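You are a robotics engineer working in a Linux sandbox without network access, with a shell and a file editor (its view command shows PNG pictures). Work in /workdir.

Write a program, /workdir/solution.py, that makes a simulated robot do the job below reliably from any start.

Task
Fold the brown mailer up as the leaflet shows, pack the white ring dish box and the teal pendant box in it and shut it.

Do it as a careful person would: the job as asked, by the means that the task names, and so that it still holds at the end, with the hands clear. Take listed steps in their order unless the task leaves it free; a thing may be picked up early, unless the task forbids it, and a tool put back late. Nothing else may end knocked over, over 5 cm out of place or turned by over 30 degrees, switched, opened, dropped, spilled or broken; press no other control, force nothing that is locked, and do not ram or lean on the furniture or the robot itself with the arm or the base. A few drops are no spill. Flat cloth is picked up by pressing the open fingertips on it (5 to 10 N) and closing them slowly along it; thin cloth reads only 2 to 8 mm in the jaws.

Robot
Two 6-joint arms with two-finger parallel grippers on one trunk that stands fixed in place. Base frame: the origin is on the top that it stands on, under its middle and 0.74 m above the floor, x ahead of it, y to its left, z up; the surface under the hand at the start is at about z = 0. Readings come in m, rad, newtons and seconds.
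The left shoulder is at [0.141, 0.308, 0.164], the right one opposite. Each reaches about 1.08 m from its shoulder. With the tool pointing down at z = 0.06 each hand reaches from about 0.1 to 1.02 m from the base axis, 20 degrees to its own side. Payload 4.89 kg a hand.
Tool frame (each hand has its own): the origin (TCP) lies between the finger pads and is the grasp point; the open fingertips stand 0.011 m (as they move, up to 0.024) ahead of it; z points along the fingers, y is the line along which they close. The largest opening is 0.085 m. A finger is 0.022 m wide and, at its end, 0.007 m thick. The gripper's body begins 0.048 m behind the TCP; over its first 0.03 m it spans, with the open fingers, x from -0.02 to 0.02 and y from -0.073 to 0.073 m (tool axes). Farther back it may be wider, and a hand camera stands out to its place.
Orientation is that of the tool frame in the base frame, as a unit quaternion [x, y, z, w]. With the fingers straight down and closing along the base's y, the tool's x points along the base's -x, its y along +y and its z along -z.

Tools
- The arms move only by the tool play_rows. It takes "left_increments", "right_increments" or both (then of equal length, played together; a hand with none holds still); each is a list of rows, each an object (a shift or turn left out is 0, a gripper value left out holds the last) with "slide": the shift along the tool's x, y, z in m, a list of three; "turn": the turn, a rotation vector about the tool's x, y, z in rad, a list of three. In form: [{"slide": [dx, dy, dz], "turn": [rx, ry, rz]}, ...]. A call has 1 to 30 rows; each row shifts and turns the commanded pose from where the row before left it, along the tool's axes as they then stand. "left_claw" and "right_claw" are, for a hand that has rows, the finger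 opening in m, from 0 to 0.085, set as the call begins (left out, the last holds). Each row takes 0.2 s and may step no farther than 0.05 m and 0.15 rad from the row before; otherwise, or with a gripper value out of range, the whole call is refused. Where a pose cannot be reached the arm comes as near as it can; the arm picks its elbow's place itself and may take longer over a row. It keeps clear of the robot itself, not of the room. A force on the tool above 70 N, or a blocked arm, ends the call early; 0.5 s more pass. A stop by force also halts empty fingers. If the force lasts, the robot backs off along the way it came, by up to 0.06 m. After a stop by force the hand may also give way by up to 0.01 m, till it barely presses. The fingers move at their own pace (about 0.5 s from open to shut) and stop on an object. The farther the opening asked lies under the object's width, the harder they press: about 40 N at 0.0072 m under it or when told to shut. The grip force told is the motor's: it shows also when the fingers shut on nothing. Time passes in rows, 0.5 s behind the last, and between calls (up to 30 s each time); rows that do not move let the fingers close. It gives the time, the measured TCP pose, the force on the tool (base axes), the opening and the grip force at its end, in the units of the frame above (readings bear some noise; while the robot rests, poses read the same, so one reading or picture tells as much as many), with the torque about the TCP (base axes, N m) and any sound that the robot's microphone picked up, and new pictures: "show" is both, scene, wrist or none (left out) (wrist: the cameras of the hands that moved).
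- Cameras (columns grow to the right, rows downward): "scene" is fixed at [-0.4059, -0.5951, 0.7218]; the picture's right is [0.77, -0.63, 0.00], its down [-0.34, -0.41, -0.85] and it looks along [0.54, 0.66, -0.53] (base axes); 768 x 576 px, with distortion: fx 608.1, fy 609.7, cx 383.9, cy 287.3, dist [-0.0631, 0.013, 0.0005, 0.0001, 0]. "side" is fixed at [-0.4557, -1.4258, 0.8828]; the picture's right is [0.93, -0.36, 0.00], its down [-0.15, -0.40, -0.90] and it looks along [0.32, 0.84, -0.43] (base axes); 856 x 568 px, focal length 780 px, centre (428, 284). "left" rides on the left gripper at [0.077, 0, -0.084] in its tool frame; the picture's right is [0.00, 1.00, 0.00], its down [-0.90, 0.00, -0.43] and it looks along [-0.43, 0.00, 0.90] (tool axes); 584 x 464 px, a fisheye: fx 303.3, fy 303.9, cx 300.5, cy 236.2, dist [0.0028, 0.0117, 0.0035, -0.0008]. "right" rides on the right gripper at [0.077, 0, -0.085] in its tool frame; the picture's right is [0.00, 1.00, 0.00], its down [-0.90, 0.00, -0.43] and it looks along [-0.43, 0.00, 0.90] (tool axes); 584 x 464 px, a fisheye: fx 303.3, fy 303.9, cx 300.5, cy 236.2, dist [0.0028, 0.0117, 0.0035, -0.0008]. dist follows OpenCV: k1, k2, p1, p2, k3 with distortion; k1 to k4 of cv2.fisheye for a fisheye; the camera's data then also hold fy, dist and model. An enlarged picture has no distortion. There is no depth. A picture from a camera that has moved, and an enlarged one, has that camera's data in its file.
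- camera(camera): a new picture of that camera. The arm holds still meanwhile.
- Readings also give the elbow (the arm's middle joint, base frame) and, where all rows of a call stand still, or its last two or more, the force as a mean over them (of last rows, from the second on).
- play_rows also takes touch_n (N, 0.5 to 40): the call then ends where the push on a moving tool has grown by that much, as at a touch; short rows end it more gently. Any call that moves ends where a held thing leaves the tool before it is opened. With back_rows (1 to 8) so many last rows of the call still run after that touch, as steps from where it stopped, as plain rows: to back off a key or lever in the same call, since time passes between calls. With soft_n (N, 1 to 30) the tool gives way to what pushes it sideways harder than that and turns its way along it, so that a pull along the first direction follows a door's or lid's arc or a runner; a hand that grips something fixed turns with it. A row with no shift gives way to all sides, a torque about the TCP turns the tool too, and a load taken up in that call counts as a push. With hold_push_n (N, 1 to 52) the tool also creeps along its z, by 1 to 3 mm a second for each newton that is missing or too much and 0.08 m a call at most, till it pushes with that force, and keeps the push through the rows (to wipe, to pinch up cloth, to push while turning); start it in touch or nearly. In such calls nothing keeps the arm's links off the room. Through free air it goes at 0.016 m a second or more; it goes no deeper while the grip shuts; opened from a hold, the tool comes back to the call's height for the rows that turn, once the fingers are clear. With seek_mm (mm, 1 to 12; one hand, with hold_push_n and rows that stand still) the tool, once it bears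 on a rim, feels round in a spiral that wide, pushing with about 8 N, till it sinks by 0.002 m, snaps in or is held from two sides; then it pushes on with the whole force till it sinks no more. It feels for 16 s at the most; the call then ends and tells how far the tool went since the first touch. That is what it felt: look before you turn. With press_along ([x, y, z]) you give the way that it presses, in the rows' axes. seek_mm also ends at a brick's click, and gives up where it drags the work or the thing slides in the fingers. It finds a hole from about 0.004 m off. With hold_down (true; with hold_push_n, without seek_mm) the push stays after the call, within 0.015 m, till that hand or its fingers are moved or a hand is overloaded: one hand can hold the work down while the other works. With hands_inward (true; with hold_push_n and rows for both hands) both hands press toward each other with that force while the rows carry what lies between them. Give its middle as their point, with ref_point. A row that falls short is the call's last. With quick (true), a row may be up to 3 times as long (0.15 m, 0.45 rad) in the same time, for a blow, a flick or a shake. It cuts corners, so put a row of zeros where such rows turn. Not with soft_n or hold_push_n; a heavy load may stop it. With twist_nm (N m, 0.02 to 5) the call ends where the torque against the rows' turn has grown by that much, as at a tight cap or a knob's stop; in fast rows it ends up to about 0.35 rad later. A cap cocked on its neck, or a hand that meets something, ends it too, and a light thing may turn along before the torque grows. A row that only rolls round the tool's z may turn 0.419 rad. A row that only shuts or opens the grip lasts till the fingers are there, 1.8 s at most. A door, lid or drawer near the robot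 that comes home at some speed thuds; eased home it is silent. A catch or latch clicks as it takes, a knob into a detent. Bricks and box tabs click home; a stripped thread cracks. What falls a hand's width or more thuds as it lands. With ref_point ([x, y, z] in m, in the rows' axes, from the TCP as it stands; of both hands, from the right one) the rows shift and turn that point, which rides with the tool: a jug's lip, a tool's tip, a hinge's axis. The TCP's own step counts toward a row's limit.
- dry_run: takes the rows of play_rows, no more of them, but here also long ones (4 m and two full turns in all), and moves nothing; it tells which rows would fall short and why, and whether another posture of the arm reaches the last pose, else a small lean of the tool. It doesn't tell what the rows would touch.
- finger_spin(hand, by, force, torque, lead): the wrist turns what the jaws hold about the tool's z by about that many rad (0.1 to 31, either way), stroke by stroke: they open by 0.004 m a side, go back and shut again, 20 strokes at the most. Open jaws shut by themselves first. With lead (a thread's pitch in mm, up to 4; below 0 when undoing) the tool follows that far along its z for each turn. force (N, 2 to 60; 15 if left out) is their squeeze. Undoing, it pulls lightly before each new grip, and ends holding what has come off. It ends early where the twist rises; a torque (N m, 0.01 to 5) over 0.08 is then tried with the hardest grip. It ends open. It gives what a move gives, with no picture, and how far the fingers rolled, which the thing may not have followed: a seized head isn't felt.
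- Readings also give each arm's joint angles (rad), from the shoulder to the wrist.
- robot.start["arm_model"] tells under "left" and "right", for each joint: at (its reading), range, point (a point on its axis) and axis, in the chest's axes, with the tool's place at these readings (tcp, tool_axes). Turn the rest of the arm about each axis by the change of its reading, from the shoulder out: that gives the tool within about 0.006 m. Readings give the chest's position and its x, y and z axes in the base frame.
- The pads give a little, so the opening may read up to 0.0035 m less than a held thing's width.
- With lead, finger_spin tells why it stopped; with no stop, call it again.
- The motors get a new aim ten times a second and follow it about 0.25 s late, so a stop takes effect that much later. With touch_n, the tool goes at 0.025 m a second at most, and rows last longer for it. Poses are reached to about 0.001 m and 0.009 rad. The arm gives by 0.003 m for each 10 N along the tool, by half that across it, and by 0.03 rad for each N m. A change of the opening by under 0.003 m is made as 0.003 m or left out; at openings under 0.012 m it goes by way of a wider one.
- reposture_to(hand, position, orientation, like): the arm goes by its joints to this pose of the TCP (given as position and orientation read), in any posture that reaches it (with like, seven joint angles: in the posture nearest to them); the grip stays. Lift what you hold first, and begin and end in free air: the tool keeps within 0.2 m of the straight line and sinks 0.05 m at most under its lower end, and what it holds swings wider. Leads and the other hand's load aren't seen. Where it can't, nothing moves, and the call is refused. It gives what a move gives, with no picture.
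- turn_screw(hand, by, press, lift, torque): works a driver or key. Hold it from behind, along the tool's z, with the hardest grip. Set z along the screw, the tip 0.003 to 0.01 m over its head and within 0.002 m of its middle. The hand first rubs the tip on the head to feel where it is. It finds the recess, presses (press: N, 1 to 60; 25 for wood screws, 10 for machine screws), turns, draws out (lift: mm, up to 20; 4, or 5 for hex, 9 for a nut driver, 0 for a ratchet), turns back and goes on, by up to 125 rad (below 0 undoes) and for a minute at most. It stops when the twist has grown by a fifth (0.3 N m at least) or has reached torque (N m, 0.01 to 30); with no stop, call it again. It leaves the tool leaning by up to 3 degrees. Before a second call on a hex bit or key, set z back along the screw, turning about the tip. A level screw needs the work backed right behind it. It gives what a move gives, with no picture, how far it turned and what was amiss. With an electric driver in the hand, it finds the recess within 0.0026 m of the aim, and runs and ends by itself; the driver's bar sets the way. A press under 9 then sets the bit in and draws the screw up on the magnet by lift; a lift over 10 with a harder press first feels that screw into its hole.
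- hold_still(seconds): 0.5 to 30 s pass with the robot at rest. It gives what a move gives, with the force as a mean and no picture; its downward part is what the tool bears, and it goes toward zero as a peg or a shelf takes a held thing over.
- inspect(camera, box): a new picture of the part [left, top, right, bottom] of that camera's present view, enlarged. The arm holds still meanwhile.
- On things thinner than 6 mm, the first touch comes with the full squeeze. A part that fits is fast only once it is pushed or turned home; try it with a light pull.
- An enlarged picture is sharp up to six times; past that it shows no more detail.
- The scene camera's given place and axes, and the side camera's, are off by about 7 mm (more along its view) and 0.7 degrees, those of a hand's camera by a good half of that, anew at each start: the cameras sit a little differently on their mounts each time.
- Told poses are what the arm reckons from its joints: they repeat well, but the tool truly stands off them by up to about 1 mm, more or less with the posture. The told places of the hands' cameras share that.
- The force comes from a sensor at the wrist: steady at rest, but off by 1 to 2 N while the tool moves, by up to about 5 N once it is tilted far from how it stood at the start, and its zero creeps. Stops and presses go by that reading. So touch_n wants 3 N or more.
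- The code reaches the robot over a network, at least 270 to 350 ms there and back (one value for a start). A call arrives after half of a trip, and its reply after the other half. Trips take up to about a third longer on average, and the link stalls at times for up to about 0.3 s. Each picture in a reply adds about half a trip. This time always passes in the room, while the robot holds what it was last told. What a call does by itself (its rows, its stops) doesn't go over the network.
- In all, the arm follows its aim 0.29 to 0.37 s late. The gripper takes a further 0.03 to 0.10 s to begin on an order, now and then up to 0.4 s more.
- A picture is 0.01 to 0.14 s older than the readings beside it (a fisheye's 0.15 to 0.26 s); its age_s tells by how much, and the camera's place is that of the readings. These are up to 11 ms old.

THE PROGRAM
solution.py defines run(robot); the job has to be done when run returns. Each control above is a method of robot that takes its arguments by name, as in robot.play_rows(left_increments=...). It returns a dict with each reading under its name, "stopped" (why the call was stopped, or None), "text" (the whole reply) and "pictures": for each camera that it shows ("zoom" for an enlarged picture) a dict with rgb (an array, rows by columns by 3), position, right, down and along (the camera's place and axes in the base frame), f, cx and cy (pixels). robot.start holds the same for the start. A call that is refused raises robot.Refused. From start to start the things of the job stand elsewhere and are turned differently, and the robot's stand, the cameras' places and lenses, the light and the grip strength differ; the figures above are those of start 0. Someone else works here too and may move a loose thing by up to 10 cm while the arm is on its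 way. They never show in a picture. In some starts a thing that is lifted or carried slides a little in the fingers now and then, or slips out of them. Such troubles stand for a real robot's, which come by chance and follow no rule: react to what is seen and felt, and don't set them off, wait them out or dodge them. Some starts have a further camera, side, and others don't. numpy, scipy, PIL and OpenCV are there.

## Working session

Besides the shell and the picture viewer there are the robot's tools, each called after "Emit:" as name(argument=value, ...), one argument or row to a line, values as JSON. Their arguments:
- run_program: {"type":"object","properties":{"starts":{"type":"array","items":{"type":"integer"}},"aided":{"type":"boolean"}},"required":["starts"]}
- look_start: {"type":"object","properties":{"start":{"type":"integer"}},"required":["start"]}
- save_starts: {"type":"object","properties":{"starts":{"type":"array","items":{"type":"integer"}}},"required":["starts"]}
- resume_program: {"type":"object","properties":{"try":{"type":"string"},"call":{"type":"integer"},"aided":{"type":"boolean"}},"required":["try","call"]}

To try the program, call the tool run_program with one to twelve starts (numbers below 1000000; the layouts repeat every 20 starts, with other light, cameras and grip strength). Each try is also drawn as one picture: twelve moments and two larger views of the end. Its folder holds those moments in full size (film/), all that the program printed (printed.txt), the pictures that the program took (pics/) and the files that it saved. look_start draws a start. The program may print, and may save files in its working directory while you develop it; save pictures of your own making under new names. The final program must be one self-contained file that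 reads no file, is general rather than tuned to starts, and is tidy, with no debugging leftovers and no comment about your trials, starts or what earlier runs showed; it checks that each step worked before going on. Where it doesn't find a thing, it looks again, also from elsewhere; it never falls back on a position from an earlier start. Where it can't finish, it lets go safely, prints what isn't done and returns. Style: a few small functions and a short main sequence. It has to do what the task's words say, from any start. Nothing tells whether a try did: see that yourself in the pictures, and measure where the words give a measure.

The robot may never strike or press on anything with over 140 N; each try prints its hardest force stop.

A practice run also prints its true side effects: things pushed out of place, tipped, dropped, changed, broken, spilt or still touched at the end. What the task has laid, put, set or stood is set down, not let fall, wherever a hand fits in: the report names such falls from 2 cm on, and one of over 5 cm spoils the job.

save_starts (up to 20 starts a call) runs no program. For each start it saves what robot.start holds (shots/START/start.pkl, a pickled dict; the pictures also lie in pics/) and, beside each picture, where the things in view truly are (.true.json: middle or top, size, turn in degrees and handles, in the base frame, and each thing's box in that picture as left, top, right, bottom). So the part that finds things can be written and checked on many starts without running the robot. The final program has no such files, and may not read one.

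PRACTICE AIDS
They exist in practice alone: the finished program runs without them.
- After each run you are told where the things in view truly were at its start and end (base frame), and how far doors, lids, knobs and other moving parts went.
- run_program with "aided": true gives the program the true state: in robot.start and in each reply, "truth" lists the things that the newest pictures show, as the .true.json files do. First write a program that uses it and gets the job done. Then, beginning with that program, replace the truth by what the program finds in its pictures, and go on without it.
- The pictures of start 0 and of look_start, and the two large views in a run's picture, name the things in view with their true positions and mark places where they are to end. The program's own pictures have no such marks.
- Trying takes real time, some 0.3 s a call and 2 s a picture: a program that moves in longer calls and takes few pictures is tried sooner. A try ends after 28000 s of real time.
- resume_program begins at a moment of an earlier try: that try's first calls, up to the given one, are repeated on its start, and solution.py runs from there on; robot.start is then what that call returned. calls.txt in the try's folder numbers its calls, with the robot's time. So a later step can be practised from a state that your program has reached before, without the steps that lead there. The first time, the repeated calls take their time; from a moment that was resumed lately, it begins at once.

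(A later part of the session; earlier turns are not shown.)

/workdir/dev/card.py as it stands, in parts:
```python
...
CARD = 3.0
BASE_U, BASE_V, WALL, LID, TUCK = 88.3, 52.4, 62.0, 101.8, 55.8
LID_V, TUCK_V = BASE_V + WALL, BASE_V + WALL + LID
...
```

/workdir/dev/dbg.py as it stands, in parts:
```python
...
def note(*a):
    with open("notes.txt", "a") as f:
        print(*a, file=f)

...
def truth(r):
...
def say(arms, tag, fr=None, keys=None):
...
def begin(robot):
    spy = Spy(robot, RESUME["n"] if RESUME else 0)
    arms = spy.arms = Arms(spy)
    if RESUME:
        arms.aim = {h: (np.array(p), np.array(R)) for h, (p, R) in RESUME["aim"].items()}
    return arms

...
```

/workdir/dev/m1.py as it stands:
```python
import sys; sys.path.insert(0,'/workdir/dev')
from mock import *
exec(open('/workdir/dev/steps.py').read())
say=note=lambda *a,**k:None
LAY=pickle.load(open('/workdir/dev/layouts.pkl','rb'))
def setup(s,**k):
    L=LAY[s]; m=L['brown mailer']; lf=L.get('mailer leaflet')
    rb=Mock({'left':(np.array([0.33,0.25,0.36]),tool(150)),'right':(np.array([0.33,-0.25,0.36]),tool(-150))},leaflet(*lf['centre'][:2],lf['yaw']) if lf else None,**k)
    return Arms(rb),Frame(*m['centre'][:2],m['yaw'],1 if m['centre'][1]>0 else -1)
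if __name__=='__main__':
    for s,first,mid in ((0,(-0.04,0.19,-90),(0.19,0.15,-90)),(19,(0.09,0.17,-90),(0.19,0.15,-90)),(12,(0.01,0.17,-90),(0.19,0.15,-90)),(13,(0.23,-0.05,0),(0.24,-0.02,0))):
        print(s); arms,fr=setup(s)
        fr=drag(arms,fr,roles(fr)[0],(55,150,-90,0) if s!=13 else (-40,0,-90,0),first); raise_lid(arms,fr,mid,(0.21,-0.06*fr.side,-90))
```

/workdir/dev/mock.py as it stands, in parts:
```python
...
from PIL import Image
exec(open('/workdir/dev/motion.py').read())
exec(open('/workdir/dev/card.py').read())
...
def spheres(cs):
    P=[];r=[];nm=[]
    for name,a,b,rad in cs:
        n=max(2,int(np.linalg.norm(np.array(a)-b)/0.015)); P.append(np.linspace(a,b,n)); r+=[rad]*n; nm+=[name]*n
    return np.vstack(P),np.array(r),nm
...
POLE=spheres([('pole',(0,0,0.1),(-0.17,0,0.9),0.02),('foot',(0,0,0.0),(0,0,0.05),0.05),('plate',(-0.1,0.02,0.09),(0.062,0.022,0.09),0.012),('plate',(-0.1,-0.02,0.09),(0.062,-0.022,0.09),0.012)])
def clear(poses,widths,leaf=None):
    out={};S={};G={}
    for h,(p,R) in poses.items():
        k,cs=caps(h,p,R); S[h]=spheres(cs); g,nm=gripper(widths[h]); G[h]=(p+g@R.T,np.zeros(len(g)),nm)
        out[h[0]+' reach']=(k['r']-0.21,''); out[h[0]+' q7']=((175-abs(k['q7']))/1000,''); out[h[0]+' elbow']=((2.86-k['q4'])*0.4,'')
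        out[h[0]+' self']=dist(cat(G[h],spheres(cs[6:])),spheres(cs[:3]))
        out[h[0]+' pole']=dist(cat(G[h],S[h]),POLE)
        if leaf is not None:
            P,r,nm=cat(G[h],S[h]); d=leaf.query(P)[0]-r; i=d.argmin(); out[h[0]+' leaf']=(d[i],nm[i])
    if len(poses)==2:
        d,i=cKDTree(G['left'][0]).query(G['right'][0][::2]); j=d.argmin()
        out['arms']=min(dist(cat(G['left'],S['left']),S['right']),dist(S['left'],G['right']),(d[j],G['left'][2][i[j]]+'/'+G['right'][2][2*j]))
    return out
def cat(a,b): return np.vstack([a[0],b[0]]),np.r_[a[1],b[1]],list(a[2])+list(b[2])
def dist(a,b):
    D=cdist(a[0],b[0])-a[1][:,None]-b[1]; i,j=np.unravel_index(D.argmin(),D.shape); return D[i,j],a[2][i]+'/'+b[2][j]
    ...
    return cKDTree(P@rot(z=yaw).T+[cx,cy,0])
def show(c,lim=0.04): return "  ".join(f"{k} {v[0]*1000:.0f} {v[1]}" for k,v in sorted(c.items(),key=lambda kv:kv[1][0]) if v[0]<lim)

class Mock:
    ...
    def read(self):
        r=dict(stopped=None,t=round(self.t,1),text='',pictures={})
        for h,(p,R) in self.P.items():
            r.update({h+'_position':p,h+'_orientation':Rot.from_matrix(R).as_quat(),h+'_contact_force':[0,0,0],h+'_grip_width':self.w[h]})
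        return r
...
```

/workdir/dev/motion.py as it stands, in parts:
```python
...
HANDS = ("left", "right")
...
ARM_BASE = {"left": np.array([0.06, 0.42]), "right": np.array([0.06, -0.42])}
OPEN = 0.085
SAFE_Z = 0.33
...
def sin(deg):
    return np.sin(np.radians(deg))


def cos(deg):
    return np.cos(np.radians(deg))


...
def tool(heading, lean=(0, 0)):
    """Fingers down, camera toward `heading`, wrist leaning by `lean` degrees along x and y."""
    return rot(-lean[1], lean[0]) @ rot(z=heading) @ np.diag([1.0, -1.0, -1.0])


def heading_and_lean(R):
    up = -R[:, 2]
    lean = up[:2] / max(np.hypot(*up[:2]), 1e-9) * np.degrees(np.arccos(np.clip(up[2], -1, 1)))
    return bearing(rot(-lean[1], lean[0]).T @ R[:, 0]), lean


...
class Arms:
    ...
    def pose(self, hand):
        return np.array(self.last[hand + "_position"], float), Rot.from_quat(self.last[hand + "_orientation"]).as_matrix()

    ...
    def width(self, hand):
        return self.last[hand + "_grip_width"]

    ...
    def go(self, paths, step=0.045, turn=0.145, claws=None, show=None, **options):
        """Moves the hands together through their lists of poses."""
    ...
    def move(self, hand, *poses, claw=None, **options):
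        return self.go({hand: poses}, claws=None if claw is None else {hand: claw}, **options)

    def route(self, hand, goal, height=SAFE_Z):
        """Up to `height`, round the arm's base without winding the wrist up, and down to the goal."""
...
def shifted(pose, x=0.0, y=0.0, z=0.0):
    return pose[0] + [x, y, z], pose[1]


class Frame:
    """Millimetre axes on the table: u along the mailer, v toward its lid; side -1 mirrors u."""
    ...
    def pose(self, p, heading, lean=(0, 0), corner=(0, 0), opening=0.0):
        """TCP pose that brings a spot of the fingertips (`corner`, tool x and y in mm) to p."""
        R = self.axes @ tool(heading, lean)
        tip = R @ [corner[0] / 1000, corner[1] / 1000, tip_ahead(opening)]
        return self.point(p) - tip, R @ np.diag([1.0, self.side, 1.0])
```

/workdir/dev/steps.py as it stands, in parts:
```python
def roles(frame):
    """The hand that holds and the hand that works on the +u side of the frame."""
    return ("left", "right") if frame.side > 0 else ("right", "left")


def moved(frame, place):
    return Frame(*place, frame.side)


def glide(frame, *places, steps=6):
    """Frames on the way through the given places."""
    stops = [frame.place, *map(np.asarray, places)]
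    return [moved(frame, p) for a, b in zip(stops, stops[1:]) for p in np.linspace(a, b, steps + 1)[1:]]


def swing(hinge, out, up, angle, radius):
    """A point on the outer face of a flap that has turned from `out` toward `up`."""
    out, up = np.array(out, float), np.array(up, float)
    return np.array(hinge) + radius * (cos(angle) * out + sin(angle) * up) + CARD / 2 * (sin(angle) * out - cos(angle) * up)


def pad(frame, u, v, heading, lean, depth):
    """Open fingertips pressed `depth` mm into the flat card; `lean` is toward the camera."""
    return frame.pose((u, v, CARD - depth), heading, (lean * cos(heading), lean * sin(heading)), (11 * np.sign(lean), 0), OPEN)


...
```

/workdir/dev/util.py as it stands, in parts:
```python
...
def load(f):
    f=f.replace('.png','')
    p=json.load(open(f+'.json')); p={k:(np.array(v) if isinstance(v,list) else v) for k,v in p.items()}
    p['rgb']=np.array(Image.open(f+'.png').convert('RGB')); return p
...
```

```bash
cd /workdir; for i in 3 2 1; do d=$(./last $i); echo $d; cat $d/notes.txt; done
```

```text
/workdir/runs/012_start0
#1 look t=3.9 L[0 0 0]e0.4 R[1 1 0]e0.4 M=(0.001, 0.211, 0.002, -82.0, 0)
#3 pressed t=9.8 L[-2 -2 14]e5.3 R[-1  1  0]e0.4 M=(0.001, 0.211, 0.002, -82.0, 0)
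#5 dragged t=13.3 L[0 0 0]e1.1 R[-1  0  0]e0.3 M=(-0.031, 0.19, 0.002, -89.0, 0)
  want [ -0.039   0.18  -90.   ]
#7 pressed t=16.9 L[-4  0 22]e7.7 R[-1  0  0]e0.3 M=(-0.031, 0.19, 0.002, -89.0, 0)
#8 beside edge t=21.9 L[-3  0 22]e7.7 R[0 0 0]e0.9 M=(-0.031, 0.19, 0.002, -89.0, 0)
#9 edge t=24.5 L[-3  0 22]e7.7 R[-1  4  6]e3.6 M=(-0.031, 0.19, 0.002, -89.0, 0)
#10 arc t=28.1 L[-3  1 22]e7.7 R[ 0  0 -1]e0.6 M=(-0.031, 0.19, 0.002, -89.0, 0)
#11 pinched t=29.8 L[-3  0 21]e7.7 R[0 0 0]e0.6 M=(-0.031, 0.19, 0.002, -89.0, 0)
0.0
#13 on base t=33.5 L[-1  3 13]e6.1 R[0 1 0]e0.6 M=(-0.031, 0.19, 0.002, -89.0, 0)
#14 raised t=37.3 L[ 1 -2  4]e3.5 R[-1  0  0]e0.5 M=(0.046, 0.176, 0.002, -86.0, 0)
#16 released t=41.6 L[ 1 -1  5]e3.5 R[ 0 -1 -1]e1.0 M=(0.046, 0.176, 0.002, -86.0, 0)
#18 station t=50.0 L[-5  1 10]e4.1 R[-1  0 -1]e0.7 M=(0.058, 0.041, 0.002, -91.0, 0) llw=0.6
/workdir/runs/012_start3
#1 look t=3.5 L[0 0 0]e0.5 R[0 0 0]e0.4 M=(0.115, 0.229, 0.002, -62.0, 0)
#3 pressed t=9.7 L[ 0 -4 18]e5.8 R[0 0 0]e0.4 M=(0.115, 0.229, 0.002, -62.0, 0)
#5 dragged t=14.4 L[ 1  0 -1]e0.4 R[0 0 0]e0.4 M=(0.081, 0.173, 0.002, -78.0, 0) T=0.6
  want [  0.075   0.18  -90.   ]
/workdir/runs/012_start13
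#1 look t=4.1 L[0 0 0]e0.7 R[0 0 0]e0.3 M=(0.174, -0.248, 0.002, 63.0, 0)
```

```bash
cd /workdir && python3 -c "
import sys; sys.path.insert(0,'dev')
from mock import *
for s in (3,13):
  L=pickle.load(open(f'runs/012_start{s}/log.pkl','rb'))
  r=L[max(L)]['r']
  P={h:(np.array(r[h+'_position']),Rot.from_quat(r[h+'_orientation']).as_matrix()) for h in HANDS}
  print(show(clear(P,{h:0.085 for h in HANDS}),0.06), r['left_joint angles'],r['right_joint angles'])
L=pickle.load(open(f'runs/012_start0/log.pkl','rb'))
for n in (3,4,7,13,14,16,18):
  r=L[n]['r']; p,R=L[n]['aim']['left']; print(n,(np.array(r['left_position'])-p)*1000,Rot.from_matrix(Rot.from_quat(r['left_orientation']).as_matrix()@R.T).as_rotvec(degrees=True),r['left_contact_force'],r['left_moment'],r['left_grip_width'])
"
cat > dev/e7.py <<'EOF'

def run(robot):
    arms = begin(robot)
    M = truth(robot.start)["M"]
    fr = Frame(M[0], M[1], M[3])
    arms.go({"left": arms.route("left", (np.array([0.42, 0.74, 0.38]), tool(180)), 0.38), "right": arms.route("right", (np.array([0.3, -0.1, 0.38]), tool(-100)), 0.38)}, show="wrist")
    h = "right"
    for lean, depth, step in ((0, 4, 0.02), (0, 4, 0.004), (0, 12, 0.02), (0, 12, 0.004), (12, 8, 0.01)):
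        spot = (20, 130, 0, lean)
        M = truth(arms.last)["M"]; fr = Frame(M[0], M[1], M[3])
        arms.move(h, pad(fr, *spot, -8))
        arms.move(h, pad(fr, *spot, depth), step=0.005)
        say(arms, f"pressed {lean} {depth} {step}", keys="M")
        for d in ((0, -0.04, 0), (0, 0.04, 0), (0.04, 0, 0), (-0.04, 0, 0)):
            fr = moved(fr, fr.place + d)
            arms.move(h, pad(fr, *spot, depth), step=step)
            say(arms, f" by {d}", keys="M"); note("     ", arms.last["right_contact_force"], arms.last["right_moment"], (arms.pose(h)[0] - arms.aim[h][0]) * 1000)
        arms.move(h, pad(fr, *spot, -8))
EOF
./mk motion card cam dbg steps e7
```

```text
l self 27 w2/upper  l elbow 29   l reach 57  [0.855, -0.042, 0.0, 2.787, 2.991, 1.848, 0.826] [0.133, -0.475, 0.0, 1.84, 1.367, 1.574, -0.393]
r self 33 w2/upper  r elbow 35   r reach 36   r q7 47  [0.127, -0.471, 0.0, 1.838, 1.363, 1.569, -0.398] [0.429, -0.405, 0.0, 2.772, 2.367, 1.571, -2.241]
3 [ 0.205 -0.611  5.218] [ 0.13  -0.221 -0.09 ] [-1.8, 1.7, 14.1] [0.06, 0.16, 0.01] 0.0856
4 [1.2   0.6   4.618] [ 0.688 -0.573 -0.344] [3.4, 4.0, 13.6] [0.37, 0.05, -0.04] 0.0865
7 [ 0.215 -0.     7.697] [ 0.112 -0.013  0.022] [0.2, 3.9, 22.1] [0.25, 0.21, 0.06] 0.0856
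13 [ 0.372 -0.2    6.099] [ 0.    -0.182 -0.   ] [2.7, 1.1, 13.3] [0.24, 0.16, 0.08] 0.0856
14 [-0.028  0.6    3.399] [-0.112  0.042 -0.025] [-2.0, -0.6, 4.4] [0.11, 0.13, 0.02] 0.0871
16 [0.372 0.7   3.399] [-0.112 -0.07  -0.025] [-1.1, -0.9, 4.6] [0.11, 0.14, 0.03] 0.0871
18 [0.493 0.8   4.028] [ 1.032  0.083 -0.106] [1.0, 4.9, 10.4] [0.48, 0.01, -0.08] 0.0856
```

Emit:
run_program(
  starts=[9],
  aided=true,
)

```text
start 9: the program crashed; ended at 15 s after 6 calls; force stops 0; side effects: parcel back is still touched; parcel lid is still touched; picture: runs/013_start9/film.png
truly, at the start (base frame, m): brown mailer middle [0.072, 0.168, 0.002], turned -104.0 degrees; white ring dish box middle [0.44, -0.16, 0.01], turned 83.0 degrees; brown mailer inside top [0.076, 0.167, 0.003], turned -104.0 degrees; teal pendant box middle [0.201, -0.141, 0.009], turned -114.0 degrees; mailer leaflet middle [0.53, 0.244, 0.133], turned -82.0 degrees; brown mailer left lid wing middle [0.257, 0.224, 0.002], turned to 0.0 degrees (shut 90.0, open 0.0); brown mailer tuck flap middle [0.308, 0.108, 0.002], turned to -0.0 degrees (shut 90.0, open 0.0); brown mailer left back ear middle [0.178, 0.252, 0.002], turned to 0.0 degrees (shut 90.0, open 0.0)
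truly, at the end (base frame, m): brown mailer middle [0.097, 0.168, 0.002], turned -103.0 degrees; white ring dish box middle [0.44, -0.16, 0.01], turned 83.0 degrees; brown mailer inside top [0.101, 0.167, 0.003], turned -103.0 degrees; teal pendant box middle [0.201, -0.141, 0.009], turned -114.0 degrees; brown mailer lid middle [0.258, 0.131, 0.002], turned to 0.0 degrees (shut 90.0, open 0.0); brown mailer back wall middle [0.178, 0.149, 0.002], turned to -0.0 degrees (shut 90.0, open 0.0); brown mailer right lid wing middle [0.236, 0.034, 0.002], turned to 0.2 degrees (shut 90.0, open 0.0); brown mailer tuck flap middle [0.334, 0.113, 0.002], turned to 0.3 degrees (shut 90.0, open 0.0); brown mailer right back ear middle [0.153, 0.044, 0.002], turned to 0.3 degrees (shut 90.0, open 0.0); brown mailer left lid wing middle [0.281, 0.228, 0.002], turned to 0.5 degrees (shut 90.0, open 0.0); brown mailer left back ear middle [0.201, 0.255, 0.002], turned to 0.7 degrees (shut 90.0, open 0.0); brown mailer right outer wall middle [0.07, 0.052, 0.002], turned to 0.0 degrees (shut 90.0, open 0.0); brown mailer right wall top middle [0.062, 0.018, 0.002], turned to 0.0 degrees (shut 90.0, open 0.0); brown mailer left outer wall middle [0.124, 0.284, 0.002], turned to 0.0 degrees (shut 90.0, open 0.0); brown mailer right inner wall middle [0.055, -0.015, 0.002], turned to 0.0 degrees (shut 90.0, open 0.0); brown mailer left wall top middle [0.132, 0.318, 0.002], turned to 0.0 degrees (shut 90.0, open 0.0)
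truly, parts that move: brown mailer left lid wing turns from 90 (shut) to 0 (open) degrees: 0 at the start, 0 to 0.5 on the way, 0.5 at the end; brown mailer tuck flap turns from 90 (shut) to 0 (open) degrees: -0 at the start, -0 to 0.3 on the way, 0.3 at the end; brown mailer left back ear turns from 90 (shut) to 0 (open) degrees: 0 at the start, 0 to 0.7 on the way, 0.7 at the end; brown mailer right lid wing turns from 90 (shut) to 0 (open) degrees: 0 at the start, 0 to 0.2 on the way, 0.2 at the end; brown mailer right back ear turns from 90 (shut) to 0 (open) degrees: 0 at the start, 0 to 0.3 on the way, 0.3 at the end; brown mailer lid turns from 90 (shut) to 0 (open) degrees: -0 at the start, -0 to -0 on the way, 0 at the end; brown mailer back wall turns from 90 (shut) to 0 (open) degrees: -0 at the start, -0 to -0 on the way, -0 at the end; brown mailer right outer wall turns from 90 (shut) to 0 (open) degrees: -0 at the start, -0 to -0 on the way, 0 at the end
Traceback (most recent call last):
  File "solution.py", line 374, in run
    arms.move(h, pad(fr, *spot, depth), step=step)
    ~~~~~~~~~^^^^^^^^^^^^^^^^^^^^^^^^^^^^^^^^^^^^^
  File "solution.py", line 102, in move
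    return self.go({hand: poses}, claws=None if claw is None else {hand: claw}, **options)
           ~~~~~~~^^^^^^^^^^^^^^^^^^^^^^^^^^^^^^^^^^^^^^^^^^^^^^^^^^^^^^^^^^^^^^^^^^^^^^^^
  File "solution.py", line 98, in go
    raise Failed(self.last["stopped"] or short[0])
<run_path>.Failed: stopped in row 2 (right hand): the held thing left the tool; the commanded pose is now the measured one
```

```bash
cd /workdir; cat $(./last)/notes.txt
```

```text
#3 pressed 0 4 0.02 t=9.8 L[0 0 0]e1.0 R[-2 -4 12]e3.7 M=(0.072, 0.168, 0.002, -104.0, 0)
#4  by (0, -0.04, 0) t=11.3 L[0 0 0]e1.0 R[0 4 9]e4.1 M=(0.072, 0.143, 0.002, -105.0, 0)
      [0.3, 4.1, 8.7] [0.01, 0.06, -0.03] [-0.1    1.556  3.818]
#5  by (0, 0.04, 0) t=12.7 L[0 0 0]e1.1 R[ 0 -5 10]e2.8 M=(0.073, 0.166, 0.002, -104.0, 0)
      [0.0, -5.0, 10.0] [0.06, -0.17, -0.06] [-0.5   -0.844  2.618]
  STOPPED 6 stopped in row 2 (right hand): the held thing left the tool; the commanded pose is now the measured one
```

```bash
cd /workdir && python3 - <<'EOF'
s=open('dev/e7.py').read()
s=s.replace("            arms.move(h, pad(fr, *spot, depth), step=step)\n","""            for k in range(4):
                try:
                    arms.move(h, pad(fr, *spot, depth), step=step); break
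                except Failed: pass
""").replace("((0, 4, 0.02), (0, 4, 0.004), (0, 12, 0.02), (0, 12, 0.004), (12, 8, 0.01))","((0, 1.5, 0.01), (0, 4, 0.003), (0, 12, 0.02), (0, 12, 0.003), (12, 8, 0.01))").replace("(20, 130, 0, lean)","(20, 165, 0, lean)")
open('dev/e7.py','w').write(s)
EOF
./mk motion card cam dbg steps e7
```

```text
(no output)
```

Emit:
run_program(
  starts=[9],
  aided=true,
)

```text
start 9: the program crashed; ended at 48 s after 22 calls; force stops 0; side effects: none; picture: runs/014_start9/film.png
truly, at the start (base frame, m): brown mailer middle [0.072, 0.168, 0.002], turned -104.0 degrees; white ring dish box middle [0.44, -0.16, 0.01], turned 83.0 degrees; brown mailer inside top [0.076, 0.167, 0.003], turned -104.0 degrees; teal pendant box middle [0.201, -0.141, 0.009], turned -114.0 degrees; mailer leaflet middle [0.53, 0.244, 0.133], turned -82.0 degrees; brown mailer left lid wing middle [0.257, 0.224, 0.002], turned to 0.0 degrees (shut 90.0, open 0.0); brown mailer tuck flap middle [0.308, 0.108, 0.002], turned to -0.0 degrees (shut 90.0, open 0.0); brown mailer left back ear middle [0.178, 0.252, 0.002], turned to 0.0 degrees (shut 90.0, open 0.0)
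truly, at the end (base frame, m): brown mailer middle [0.08, 0.182, 0.002], turned -105.0 degrees; white ring dish box middle [0.44, -0.16, 0.01], turned 83.0 degrees; brown mailer inside top [0.084, 0.181, 0.003], turned -105.0 degrees; teal pendant box middle [0.201, -0.141, 0.009], turned -114.0 degrees; brown mailer lid middle [0.24, 0.139, 0.002], turned to 0.0 degrees (shut 90.0, open 0.0); brown mailer right lid wing middle [0.215, 0.043, 0.002], turned to 1.4 degrees (shut 90.0, open 0.0); brown mailer back wall middle [0.161, 0.16, 0.002], turned to -0.0 degrees (shut 90.0, open 0.0); brown mailer tuck flap middle [0.316, 0.119, 0.002], turned to 0.6 degrees (shut 90.0, open 0.0); brown mailer right back ear middle [0.132, 0.056, 0.002], turned to 1.1 degrees (shut 90.0, open 0.0); brown mailer left lid wing middle [0.266, 0.235, 0.002], turned to 0.6 degrees (shut 90.0, open 0.0); brown mailer left back ear middle [0.188, 0.265, 0.002], turned to 0.6 degrees (shut 90.0, open 0.0); brown mailer right outer wall middle [0.05, 0.066, 0.002], turned to -0.0 degrees (shut 90.0, open 0.0); brown mailer right wall top middle [0.041, 0.033, 0.002], turned to 0.1 degrees (shut 90.0, open 0.0); brown mailer left outer wall middle [0.111, 0.297, 0.002], turned to 0.0 degrees (shut 90.0, open 0.0); brown mailer right inner wall middle [0.032, 0.0, 0.002], turned to 0.0 degrees (shut 90.0, open 0.0); brown mailer left wall top middle [0.12, 0.33, 0.002], turned to -0.1 degrees (shut 90.0, open 0.0)
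truly, parts that move: brown mailer left lid wing turns from 90 (shut) to 0 (open) degrees: 0 at the start, 0 to 0.6 on the way, 0.6 at the end; brown mailer tuck flap turns from 90 (shut) to 0 (open) degrees: -0 at the start, -0 to 0.6 on the way, 0.6 at the end; brown mailer left back ear turns from 90 (shut) to 0 (open) degrees: 0 at the start, 0 to 0.6 on the way, 0.6 at the end; brown mailer right lid wing turns from 90 (shut) to 0 (open) degrees: 0 at the start, 0 to 1.4 on the way, 1.4 at the end; brown mailer right back ear turns from 90 (shut) to 0 (open) degrees: 0 at the start, 0 to 1.1 on the way, 1.1 at the end; brown mailer lid turns from 90 (shut) to 0 (open) degrees: -0 at the start, -0 to 0.1 on the way, 0 at the end; brown mailer back wall turns from 90 (shut) to 0 (open) degrees: -0 at the start, -0.1 to -0 on the way, -0 at the end; brown mailer right outer wall turns from 90 (shut) to 0 (open) degrees: -0 at the start, -0 to 0.1 on the way, -0 at the end
Traceback (most recent call last):
  File "solution.py", line 379, in run
    arms.move(h, pad(fr, *spot, -8))
    ~~~~~~~~~^^^^^^^^^^^^^^^^^^^^^^^
  File "solution.py", line 102, in move
    return self.go({hand: poses}, claws=None if claw is None else {hand: claw}, **options)
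           ~~~~~~~^^^^^^^^^^^^^^^^^^^^^^^^^^^^^^^^^^^^^^^^^^^^^^^^^^^^^^^^^^^^^^^^^^^^^^^^
  File "solution.py", line 98, in go
    raise Failed(self.last["stopped"] or short[0])
<run_path>.Failed: stopped in row 1 (right hand): the held thing left the tool; the commanded pose is now the measured one
```

```bash
cd /workdir; cat $(./last)/notes.txt | cut -c1-130
```

```text
#3 pressed 0 1.5 0.01 t=9.6 L[0 0 0]e0.9 R[-1 -2  6]e1.7 M=(0.072, 0.168, 0.002, -104.0, 0)
#4  by (0, -0.04, 0) t=11.5 L[0 0 0]e0.9 R[-1  3  5]e1.9 M=(0.073, 0.147, 0.002, -105.0, 0)
      [-0.6, 2.6, 5.2] [0.0, -0.03, -0.04] [-0.76   0.923  1.518]
#5  by (0, 0.04, 0) t=13.4 L[0 0 0]e1.0 R[ 0 -3  7]e1.9 M=(0.074, 0.169, 0.002, -104.0, 0)
      [-0.5, -2.9, 6.6] [-0.03, -0.03, -0.01] [-0.46  -1.377  1.218]
#6  by (0.04, 0, 0) t=15.3 L[0 0 0]e0.9 R[-3 -2  6]e1.4 M=(0.094, 0.17, 0.002, -103.0, 0)
      [-2.9, -1.7, 6.4] [0.08, 0.09, 0.04] [-0.76  -0.477  1.118]
#7  by (-0.04, 0, 0) t=17.1 L[0 0 0]e1.0 R[2 0 4]e1.4 M=(0.075, 0.173, 0.002, -105.0, 0)
      [1.9, -0.4, 3.9] [0.01, -0.04, -0.01] [ 0.44  -0.477  1.218]
#10 pressed 0 4 0.003 t=21.3 L[0 0 0]e1.0 R[-2 -3 11]e3.7 M=(0.075, 0.173, 0.002, -105.0, 0)
#11  by (0, -0.04, 0) t=25.2 L[0 0 0]e0.9 R[ 0  4 10]e4.2 M=(0.075, 0.144, 0.002, -106.0, 0)
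      [-0.2, 4.3, 9.5] [0.02, 0.1, -0.04] [-1.001  1.924  3.618]
#12  by (0, 0.04, 0) t=29.0 L[0 0 0]e1.0 R[ 0 -5 12]e3.6 M=(0.077, 0.178, 0.002, -105.0, 0)
      [-0.2, -5.1, 11.5] [-0.05, -0.12, -0.04] [-0.101 -1.176  3.418]
#13  by (0.04, 0, 0) t=32.9 L[0 0 0]e0.9 R[-5 -2 11]e3.5 M=(0.106, 0.179, 0.002, -104.0, 0)
      [-5.2, -1.6, 11.0] [0.13, 0.22, 0.04] [-1.401 -0.076  3.218]
#14  by (-0.04, 0, 0) t=36.7 L[0 0 0]e0.9 R[4 0 8]e3.7 M=(0.076, 0.18, 0.002, -105.0, 0)
      [3.8, -0.2, 7.5] [0.03, -0.16, 0.01] [1.699 0.324 3.218]
#17 pressed 0 12 0.02 t=41.1 L[0 0 0]e1.0 R[-4 -9 30]e11.3 M=(0.075, 0.18, 0.002, -105.0, 0)
#18  by (0, -0.04, 0) t=42.5 L[0 0 0]e0.9 R[-1 10 23]e11.3 M=(0.077, 0.152, 0.002, -105.0, 0)
      [-0.8, 9.5, 22.9] [0.11, 0.42, -0.15] [ 0.499  5.024 10.118]
#19  by (0, 0.04, 0) t=44.0 L[0 0 0]e1.0 R[ -1 -11  25]e8.9 M=(0.079, 0.179, 0.002, -105.0, 0)
      [-0.9, -11.1, 25.0] [0.01, 0.02, 0.01] [ 0.199 -1.376  8.818]
#20  by (0.04, 0, 0) t=45.4 L[0 0 0]e1.0 R[-11   0  25]e9.8 M=(0.105, 0.181, 0.002, -104.0, 0)
      [-11.0, -0.3, 25.4] [0.08, 0.47, 0.06] [-2.901  1.824  9.218]
#21  by (-0.04, 0, 0) t=46.9 L[0 0 0]e1.0 R[ 9  0 22]e10.8 M=(0.083, 0.183, 0.002, -105.0, 0)
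      [9.0, 0.1, 21.7] [-0.1, -0.48, 0.06] [4.799 2.124 9.418]
  STOPPED 22 stopped in row 1 (right hand): the held thing left the tool; the commanded pose is now the measured one
```

```bash
cd /workdir
python3 - <<'EOF'
s=open('dev/steps.py').read()
i=s.index('def pad(')
s=s[:i]+'''def press(frame, u, v, heading, lean, depth, opening=WIDE):
    """Fingertips aimed `depth` mm under the top of the flat card."""
    low = np.abs(tool(heading, lean)[2, :2]) @ [11, 7.5 + 500 * opening]
    return frame.pose((u, v, CARD - depth + low), heading, lean, opening=opening)


def press_on(arms, hand, frame, spot, depth, opening=WIDE, hop=None):
    above = press(frame, *spot, -6, opening)
    way = arms.route(hand, above) if hop is None else [shifted(arms.aim[hand], z=hop), shifted(above, z=hop - 0.012), above]
    arms.move(hand, *way, claw=opening)
    arms.move(hand, press(frame, *spot, depth, opening), step=0.005)


def drag(arms, frame, hand, spot, place):
    press_on(arms, hand, frame, spot, 10)
    way = glide(frame, frame.place + 1.15 * (place - frame.place))
    try:
        arms.move(hand, *[press(f, *spot, 10) for f in way], step=0.008, turn=0.08)
    except Failed:
        pass
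    arms.move(hand, shifted(arms.aim[hand], z=0.2), claw=OPEN, show="wrist")
    say(arms, "dragged", frame); note("  want", place)


def bring(arms, place, side):
    for attempt in range(5):
        frame = locate(arms, side)
        off = place - frame.place
        if np.hypot(*off[:2]) < 0.012 and abs(off[2]) < 4:
            return frame
        hand = roles(frame)[0]
        spots = [(u, v, -90, (0, 0)) for u in (-30, 30) for v in (-80, 0, 85, 165, 235)]
        spot = max(spots, key=lambda s: min(ease(hand, press(f, *s, 0)) for f in [frame] + glide(frame, place)))
        note(spot)
        drag(arms, frame, hand, spot, place)


def ease(hand, pose):
    p = pose[0][:2]
    return min(np.hypot(*(p - ARM_BASE[hand])) - 0.255, np.hypot(*(p - [0.02, 0])) - 0.14, 0.29 - p[0])


def raise_lid(arms, frame, mid, station):
    holder, worker = roles(frame)
    on_lid = (25, 118, -90, (0, -20))
    press_on(arms, holder, frame, on_lid, 10)
    say(arms, "pressed", frame)

    def edge(angle, radius):
        return frame.pose(swing((20, TUCK_V, 1.2), (0, 1, 0), (0, 0, 1), angle, radius), 0, (0, 7), (0, -25), 0.05)

    def pinch(f, angle):
        lean = angle / 14
        along = np.array([0, -sin(lean), cos(lean)])
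        return f.pose(np.array([20, BASE_V, 1.5]) + (WALL + LID) * np.array([0, cos(angle), sin(angle)]) + 27 * along, 0, (0, -lean))

    def on_base(f, depth, lean=0):
        return press(f, 0, -35, 180, (0, -lean), depth, 0)

    arms.move(worker, *arms.route(worker, shifted(edge(0, TUCK + 7), z=0.012)), claw=0.05, show="wrist")
    say(arms, "beside edge", frame)
    arms.move(worker, edge(0, TUCK + 7), edge(0, TUCK - 6), step=0.004)
    say(arms, "edge", frame)
    arms.move(worker, *[edge(a, TUCK - 6) for a in range(4, 53, 4)])
    say(arms, "arc", frame)
    arms.move(worker, *[pinch(frame, 0)] * 3, claw=0)
    say(arms, "pinched", frame); note(arms.width(worker))
    way = glide(frame, frame.place + [0.06, 0, 0] if abs(frame.place[2] + 90) < 45 else frame.place, steps=1)
    frame = way[-1]
    arms.move(holder, shifted(arms.aim[holder], z=0.025))
    arms.go({worker: [pinch(frame, 0)], holder: [on_base(frame, -15), on_base(frame, -3), on_base(frame, 1)]}, claws={holder: 0})
    say(arms, "on base", frame)
    way = glide(frame, (mid[0] - 0.03, frame.place[1], mid[2]), steps=8) + [moved(frame, mid)]
    arms.go({worker: [pinch(f, a) for f, a in zip(way, (8, 16, 23, 30, 36, 42, 47, 52, 57))], holder: [on_base(f, 1) for f in way]}, step=0.025)
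    frame = way[-1]
    say(arms, "half", frame)
    arms.move(holder, on_base(frame, 1, 12), on_base(frame, 1, 25), on_base(frame, 7, 25))
    arms.move(worker, *[pinch(frame, a) for a in range(65, 111, 9)], show="wrist")
    say(arms, "raised", frame)
    arms.move(worker, *[pinch(frame, a) for a in range(100, 54, -9)])
    arms.move(holder, on_base(frame, -15, 25), shifted(on_base(frame, -60), y=0.01 * frame.side))
    say(arms, "off", frame)
    frame = moved(frame, station)
    arms.move(worker, pinch(frame, 55), step=0.025)
    say(arms, "station", frame)
    arms.move(worker, pinch(frame, 55), pinch(frame, 55), shifted(pinch(frame, 55), z=0.12), claw=0.04, show="wrist")
    say(arms, "released", frame)
    return frame
'''
open('dev/steps.py','w').write(s)
s=open('dev/motion.py').read()
s=s.replace("OPEN = 0.085","OPEN, WIDE = 0.085, 0.08")
open('dev/motion.py','w').write(s)
s=open('dev/m1.py').read()
i=s.index("    for s,first")
s=s[:i]+'''    for s,first in ((0,(-0.02,0.16,-90)),(19,(0.1,0.16,-90)),(12,(0.03,0.16,-90)),(13,(0.23,-0.05,0))):
        print(s); arms,fr=setup(s,lim=0.04)
        it=iter([fr,moved(fr,first)]); locate=lambda *a:next(it)
        fr=bring(arms,np.array(first),fr.side); raise_lid(arms,fr,(0.2,0.11*fr.side,-90),(0.21,-0.06*fr.side,-90))
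'''
open('dev/m1.py','w').write(s)
s=open('dev/mock.py').read()
s=s.replace('''if v[0]<lim)''','''if v[0]<(lim if 'self' in k or lim>0.04 else lim/2) and 'elbow' not in k)''')
open('dev/mock.py','w').write(s)
EOF
python3 dev/m1.py
```

```text
0
  t=12 bring:58>drag:44 | l pole 19 follower/plate@1/5
  t=23 raise_lid:83 | r leaf 19 follower@19/19
  t=25 raise_lid:85 | r leaf 13 follower@3/7
  t=35 raise_lid:94 | l self 37 w2/upper@6/14
  t=38 raise_lid:97 | l self 40 w2/upper@4/12
19
  t=32 raise_lid:94 | l self 37 w2/upper@6/14
12
  t=9 bring:58>drag:41 | l pole 11 coupler/foot@4/12
  t=24 raise_lid:85 | r leaf 17 follower@3/7
  t=34 raise_lid:94 | l self 31 w2/upper@6/14
  t=37 raise_lid:97 | l self 40 w2/upper@1/11
13
  t=6 drag:38>press_on:33 | r self 34 w2/upper@24/24
  t=8 drag:38>press_on:34 | r self 25 w2/upper@4/4
  t=13 bring:58>drag:41 | r self 30 w2/upper@1/22
  t=24 raise_lid:83 | l self 25 w2/upper@12/12
  t=26 raise_lid:85 | l self 16 w2/upper@3/7
  t=30 raise_lid:87 | l self 26 w2/upper@1/13
  t=41 raise_lid:97 | r pole 6 coupler/plate@16/19
```

```bash
cd /workdir && cat > dev/e8.py <<'EOF'

def probe(arms, h, a, b, out):
    p0, R0 = arms.aim[h]; rows = []
    path = [(np.r_[a[0][:2], 0.3], a[1])] + [(p, a[1]) for p in np.linspace(a[0], b, 29)]
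    for p, R in path:
        rows.append({"slide": (R0.T @ (p - p0)).tolist(), "turn": Rot.from_matrix(R0.T @ R).as_rotvec().tolist()}); p0, R0 = p, R
    r = arms.robot._r.dry_run(**{h + "_increments": rows})
    out.append((h, path, {k: v for k, v in r.items() if "short" in k}, {k: arms.pose(k) for k in HANDS}, {k: arms.width(k) for k in HANDS}))

def run(robot):
    arms = begin(robot)
    arms.go({"left": arms.route("left", (np.array([0.42, 0.74, 0.38]), tool(180)), 0.38), "right": arms.route("right", (np.array([0.3, -0.1, 0.3]), tool(-120)), 0.38)}, claws={"left": 0, "right": 0})
    out = []; rng = np.random.default_rng(0)
    for k in range(30):
        R = tool(rng.uniform(-210, -30), rng.uniform(-25, 25, 2) * (k % 3 > 0)); z = rng.choice([0.025, 0.025, 0.1, 0.3])
        probe(arms, "right", (np.array([0.28, -0.2, z]) + 0.242 * R[:, 2] * [1, 1, 0], R), np.array([0.18, -0.3, z]) + 0.242 * R[:, 2] * [1, 1, 0], out)
    for k in range(40):
        az = rng.choice([0, -30, -60, -90]); R = tool(rng.choice([-90, -180, 0])); z = rng.choice([0.025, 0.025, 0.1, 0.3])
        d = np.array([cos(az), sin(az), 0])
        probe(arms, "right", (d * (0.22 if az > -50 else 0.17) + [0, 0, z], R), d * 0.06 + [0, 0, z], out)
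    arms.move("right", (np.array([0.3, -0.2, 0.3]), tool(-120)))
    arms.move("left", *arms.route("left", (np.array([0.25, 0.1, 0.05]), tool(180))))
    for k in range(20):
        az = rng.choice([-45, -90, -120]); R = tool(rng.choice([-90, -180, 0]), (0, rng.choice([0, -15]))); z = rng.choice([0.05, 0.05, 0.1])
        d = np.array([cos(az), sin(az), 0])
        probe(arms, "right", (d * 0.19 + [0.25, 0.1, z], R), d * 0.03 + [0.25, 0.1, z], out)
    pickle.dump(out, open("probe.pkl", "wb"))
EOF
./mk motion card cam dbg steps e8
```

```text
(no output)
```

Emit:
run_program(
  starts=[9],
  aided=true,
)

```text
start 9: the program ran to its end; ended at 48 s after 93 calls; force stops 0; side effects: none; picture: runs/015_start9/film.png
truly, at the start (base frame, m): brown mailer middle [0.072, 0.168, 0.002], turned -104.0 degrees; white ring dish box middle [0.44, -0.16, 0.01], turned 83.0 degrees; brown mailer inside top [0.076, 0.167, 0.003], turned -104.0 degrees; teal pendant box middle [0.201, -0.141, 0.009], turned -114.0 degrees; mailer leaflet middle [0.53, 0.244, 0.133], turned -82.0 degrees; brown mailer left lid wing middle [0.257, 0.224, 0.002], turned to 0.0 degrees (shut 90.0, open 0.0); brown mailer tuck flap middle [0.308, 0.108, 0.002], turned to -0.0 degrees (shut 90.0, open 0.0); brown mailer left back ear middle [0.178, 0.252, 0.002], turned to 0.0 degrees (shut 90.0, open 0.0)
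truly, at the end (base frame, m): brown mailer middle [0.072, 0.168, 0.002], turned -104.0 degrees; white ring dish box middle [0.44, -0.16, 0.01], turned 83.0 degrees; brown mailer inside top [0.076, 0.167, 0.003], turned -104.0 degrees; teal pendant box middle [0.201, -0.141, 0.009], turned -114.0 degrees; brown mailer lid middle [0.232, 0.127, 0.002], turned to -0.0 degrees (shut 90.0, open 0.0); brown mailer tuck flap middle [0.308, 0.108, 0.002], turned to -0.0 degrees (shut 90.0, open 0.0); brown mailer right lid wing middle [0.208, 0.031, 0.002], turned to 0.0 degrees (shut 90.0, open 0.0); brown mailer back wall middle [0.153, 0.147, 0.002], turned to -0.0 degrees (shut 90.0, open 0.0); brown mailer left lid wing middle [0.257, 0.224, 0.002], turned to 0.0 degrees (shut 90.0, open 0.0); brown mailer right back ear middle [0.125, 0.043, 0.002], turned to 0.0 degrees (shut 90.0, open 0.0); brown mailer left back ear middle [0.178, 0.252, 0.002], turned to 0.0 degrees (shut 90.0, open 0.0); brown mailer right outer wall middle [0.043, 0.052, 0.002], turned to -0.0 degrees (shut 90.0, open 0.0); brown mailer right wall top middle [0.034, 0.019, 0.002], turned to 0.0 degrees (shut 90.0, open 0.0); brown mailer left outer wall middle [0.101, 0.284, 0.002], turned to -0.0 degrees (shut 90.0, open 0.0); brown mailer right inner wall middle [0.026, -0.014, 0.002], turned to 0.0 degrees (shut 90.0, open 0.0); brown mailer left wall top middle [0.11, 0.317, 0.002], turned to 0.0 degrees (shut 90.0, open 0.0)
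truly, parts that move: brown mailer left lid wing turns from 90 (shut) to 0 (open) degrees: 0 at the start, 0 to 0 on the way, 0 at the end; brown mailer tuck flap turns from 90 (shut) to 0 (open) degrees: -0 at the start, -0 to -0 on the way, -0 at the end; brown mailer left back ear turns from 90 (shut) to 0 (open) degrees: 0 at the start, 0 to 0 on the way, 0 at the end; brown mailer right lid wing turns from 90 (shut) to 0 (open) degrees: 0 at the start, 0 to 0 on the way, 0 at the end; brown mailer right back ear turns from 90 (shut) to 0 (open) degrees: 0 at the start, 0 to 0 on the way, 0 at the end; brown mailer lid turns from 90 (shut) to 0 (open) degrees: -0 at the start, -0 to -0 on the way, -0 at the end; brown mailer right inner wall turns from 90 (shut) to 0 (open) degrees: 0 at the start, 0 to 0 on the way, 0 at the end; brown mailer back wall turns from 90 (shut) to 0 (open) degrees: -0 at the start, -0 to -0 on the way, -0 at the end
```

```bash
cd /workdir && cat > dev/m3.py <<'EOF'
import sys,re; sys.path.insert(0,'/workdir/dev')
from mock import *
O=pickle.load(open('/workdir/runs/015_start9/probe.pkl','rb'))
print(O[0][2])
for k,(h,path,msg,P,w) in enumerate(O):
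    if not msg: print(k,'free'); continue
    t=str(list(msg.values())[0]); n=int(re.search(r'(\d+)',t).group(1))
    if n<3: continue
    P=dict(P); P[h]=path[n-1]
    c=clear(P,w); hd,ln=heading_and_lean(P[h][1])
    keys=['r self','r elbow','r reach'] if k<30 else ['r pole'] if k<70 else ['arms']
    print(k,(P[h][0]*1000).round().astype(int),round(hd),ln.round().astype(int),' '.join(f"{c[x][0]*1000:.0f} {c[x][1]}" for x in keys), t.split('would')[1][6:20] if 'would' in t and k<30 else '')
EOF
python3 dev/m3.py
```

```text
{'right hand would fall short': "row 15, 16, 17, 18, 19, 20, 21, 22, 23, 24, 25, 26, 27, 28, 29, 30 (row 15: the arm would meet the robot's body; short by 0.006 m and 0.0 rad; no clear posture reaches the last pose from here; it does with the tool turned by [-0.209, -0.175, 0.0] rad about the base axes)"}
0 [ 234 -246   25] -95 [0 0] 27 w2/upper 29  35  the robot's bo
1 [ 138 -279   25] -64 [21  5] 26 coupler/shoulder 36  20  the robot's bo
2 [ 228 -333   25] -79 [ 2 22] 30 w2/upper 31  41  the robot's bo
3 free
4 [ 311 -310   25] -79 [-16  18] 19 w2/upper 21  51  the robot's bo
5 [ 221 -178  100] -156 [ -4 -24] 15 camera/shoulder 39  -5  the robot's bo
6 [ 234 -246   25] 172 [0 0] 27 w2/upper 29  35  the robot's bo
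7 [ 135 -342  100] -141 [25 24] 18 camera/shoulder 104  35  the robot's bo
8 [ 181 -307  100] -87 [8 9] 21 coupler/shoulder 83  5  the robot's bo
9 [ 234 -246   25] 174 [0 0] 27 w2/upper 29  35  the robot's bo
10 [ 240 -324   25] -154 [-1 19] 27 w2/upper 29  41  the robot's bo
11 free
12 [ 234 -246   25] -103 [0 0] 27 w2/upper 29  35  the robot's bo
13 free
14 free
15 free
16 free
17 [ 313 -145   25] -137 [-15 -20] 29 w2/shoulder 30  61  the robot's bo
18 free
19 [ 272 -154   25] -40 [ -7 -20] 21 w2/upper 24  51  the robot's bo
20 [ 131 -248   25] -97 [21 -3] 22 coupler/shoulder 31  15  the robot's bo
21 free
22 free
23 free
24 free
25 free
26 [ 349 -302   25] -36 [-24  18] 26 w2/shoulder 27  61  the robot's bo
27 free
28 [ 152 -257   25] -50 [16 -1] 33 w2/upper 29  15  the robot's bo
29 [ 140 -206   25] -66 [ 21 -12] 36 w2/upper 33  25  the robot's bo
30 [ 52 -30 100] -180 [0 0] -10 pad/plate 
31 free
32 free
33 free
34 free
35 [ 34 -59  25] -90 [0 0] -5 link/foot 
36 [66  0 25] 0 [0 0] -8 body/plate 
37 free
38 [ 67 -39  25] -90 [0 0] -12 coupler/foot 
39 [  0 -88  25] -180 [0 0] -7 coupler/plate 
40 [ 40 -69  25] -180 [0 0] -10 coupler/foot 
41 free
42 free
43 [ 67 -39  25] -90 [0 0] -12 coupler/foot 
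44 [66  0 25] 0 [0 0] -8 body/plate 
45 [89  0 25] -90 [0 0] -9 body/plate 
46 free
47 free
48 [  0 -88  25] 0 [0 0] -7 coupler/plate 
49 [ 40 -69  25] -180 [0 0] -10 coupler/foot 
50 [ 62 -36  25] -180 [0 0] -11 coupler/plate 
51 [  0 -76 100] 0 [0 0] -6 coupler/pole 
52 free
53 free
54 [106   0  25] -180 [0 0] -9 camera/pole 
55 [  0 -88  25] 0 [0 0] -7 coupler/plate 
56 [  0 -88  25] -180 [0 0] -7 coupler/plate 
57 [  0 -88  25] 0 [0 0] -7 coupler/plate 
58 free
59 free
60 [89  0 25] -90 [0 0] -9 body/plate 
61 [ 67 -39  25] -90 [0 0] -12 coupler/foot 
62 [ 52 -30 100] -180 [0 0] -10 pad/plate 
63 free
64 free
65 free
66 [ 67 -39  25] -90 [0 0] -12 coupler/foot 
67 [ 62 -36  25] -180 [0 0] -11 coupler/plate 
68 [ 62 -36  25] -180 [0 0] -11 coupler/plate 
69 free
70 [271  79  50] -90 [  0 -15] -31 w3/back 
71 [250  64 100] 0 [  0 -15] -31 w3/driver 
72 free
73 free
74 [299  51 100] -90 [0 0] -22 w3/body 
75 [299  51 100] 0 [0 0] -22 w3/body 
76 [250  64 100] 0 [  0 -15] -31 w3/driver 
77 [232  69 100] 0 [  0 -15] -32 w3/driver 
78 free
79 [299  51 100] 0 [0 0] -22 w3/body 
80 free
81 free
82 free
83 free
84 [279  71 100] -90 [  0 -15] -30 w3/back 
85 [304  46  50] -180 [0 0] -4 w3/w3 
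86 [250  64 100] 0 [  0 -15] -31 w3/driver 
87 free
88 [215  39 100] -90 [0 0] -25 w3/back 
89 free
```

```bash
cd /workdir
python3 - <<'EOF'
s=open('dev/mock.py').read()
s=s.replace('''if v[0]<(lim if 'self' in k or lim>0.04 else lim/2) and 'elbow' not in k)''','''if v[0]<lim)''')
s=s.replace("(k['r']-0.21,'')","(k['r']-0.19,'')").replace("(2.86-k['q4'])","(2.785-k['q4'])")
s=s.replace("out[h[0]+' self']=dist(cat(G[h],spheres(cs[6:])),spheres(cs[:3]))","d=dist(cat(G[h],spheres(cs[6:])),spheres(cs[:3])); out[h[0]+' self']=(d[0]-0.02,d[1])")
s=s.replace("out[h[0]+' pole']=dist(cat(G[h],S[h]),POLE)","d=dist(cat(G[h],S[h]),POLE); out[h[0]+' pole']=(d[0]+0.005,d[1])")
open('dev/mock.py','w').write(s)
s=open('dev/m1.py').read()
s=s.replace("lim=0.04","lim=0.015").replace("0.16,-90","0.145,-90").replace("(0.23,-0.05,0)","(0.24,-0.09,0)")
open('dev/m1.py','w').write(s)
s=open('dev/steps.py').read()
s=s.replace("for u in (-30, 30) for v in (-80, 0, 85, 165, 235)]","for u in (-75, 0, 75) for v in (-80, 0, 80, 175)]").replace("- 0.255,","- 0.25,").replace("0.29 - p[0]","0.31 - p[0]")
open('dev/steps.py','w').write(s)
EOF
python3 dev/m1.py
```

```text
0
  t=24 raise_lid:85 | r leaf 13 follower@3/7
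19
12
  t=6 drag:38>press_on:34 | l elbow 9 @4/4
  t=9 bring:58>drag:41 | l elbow 12 @1/12
13
```

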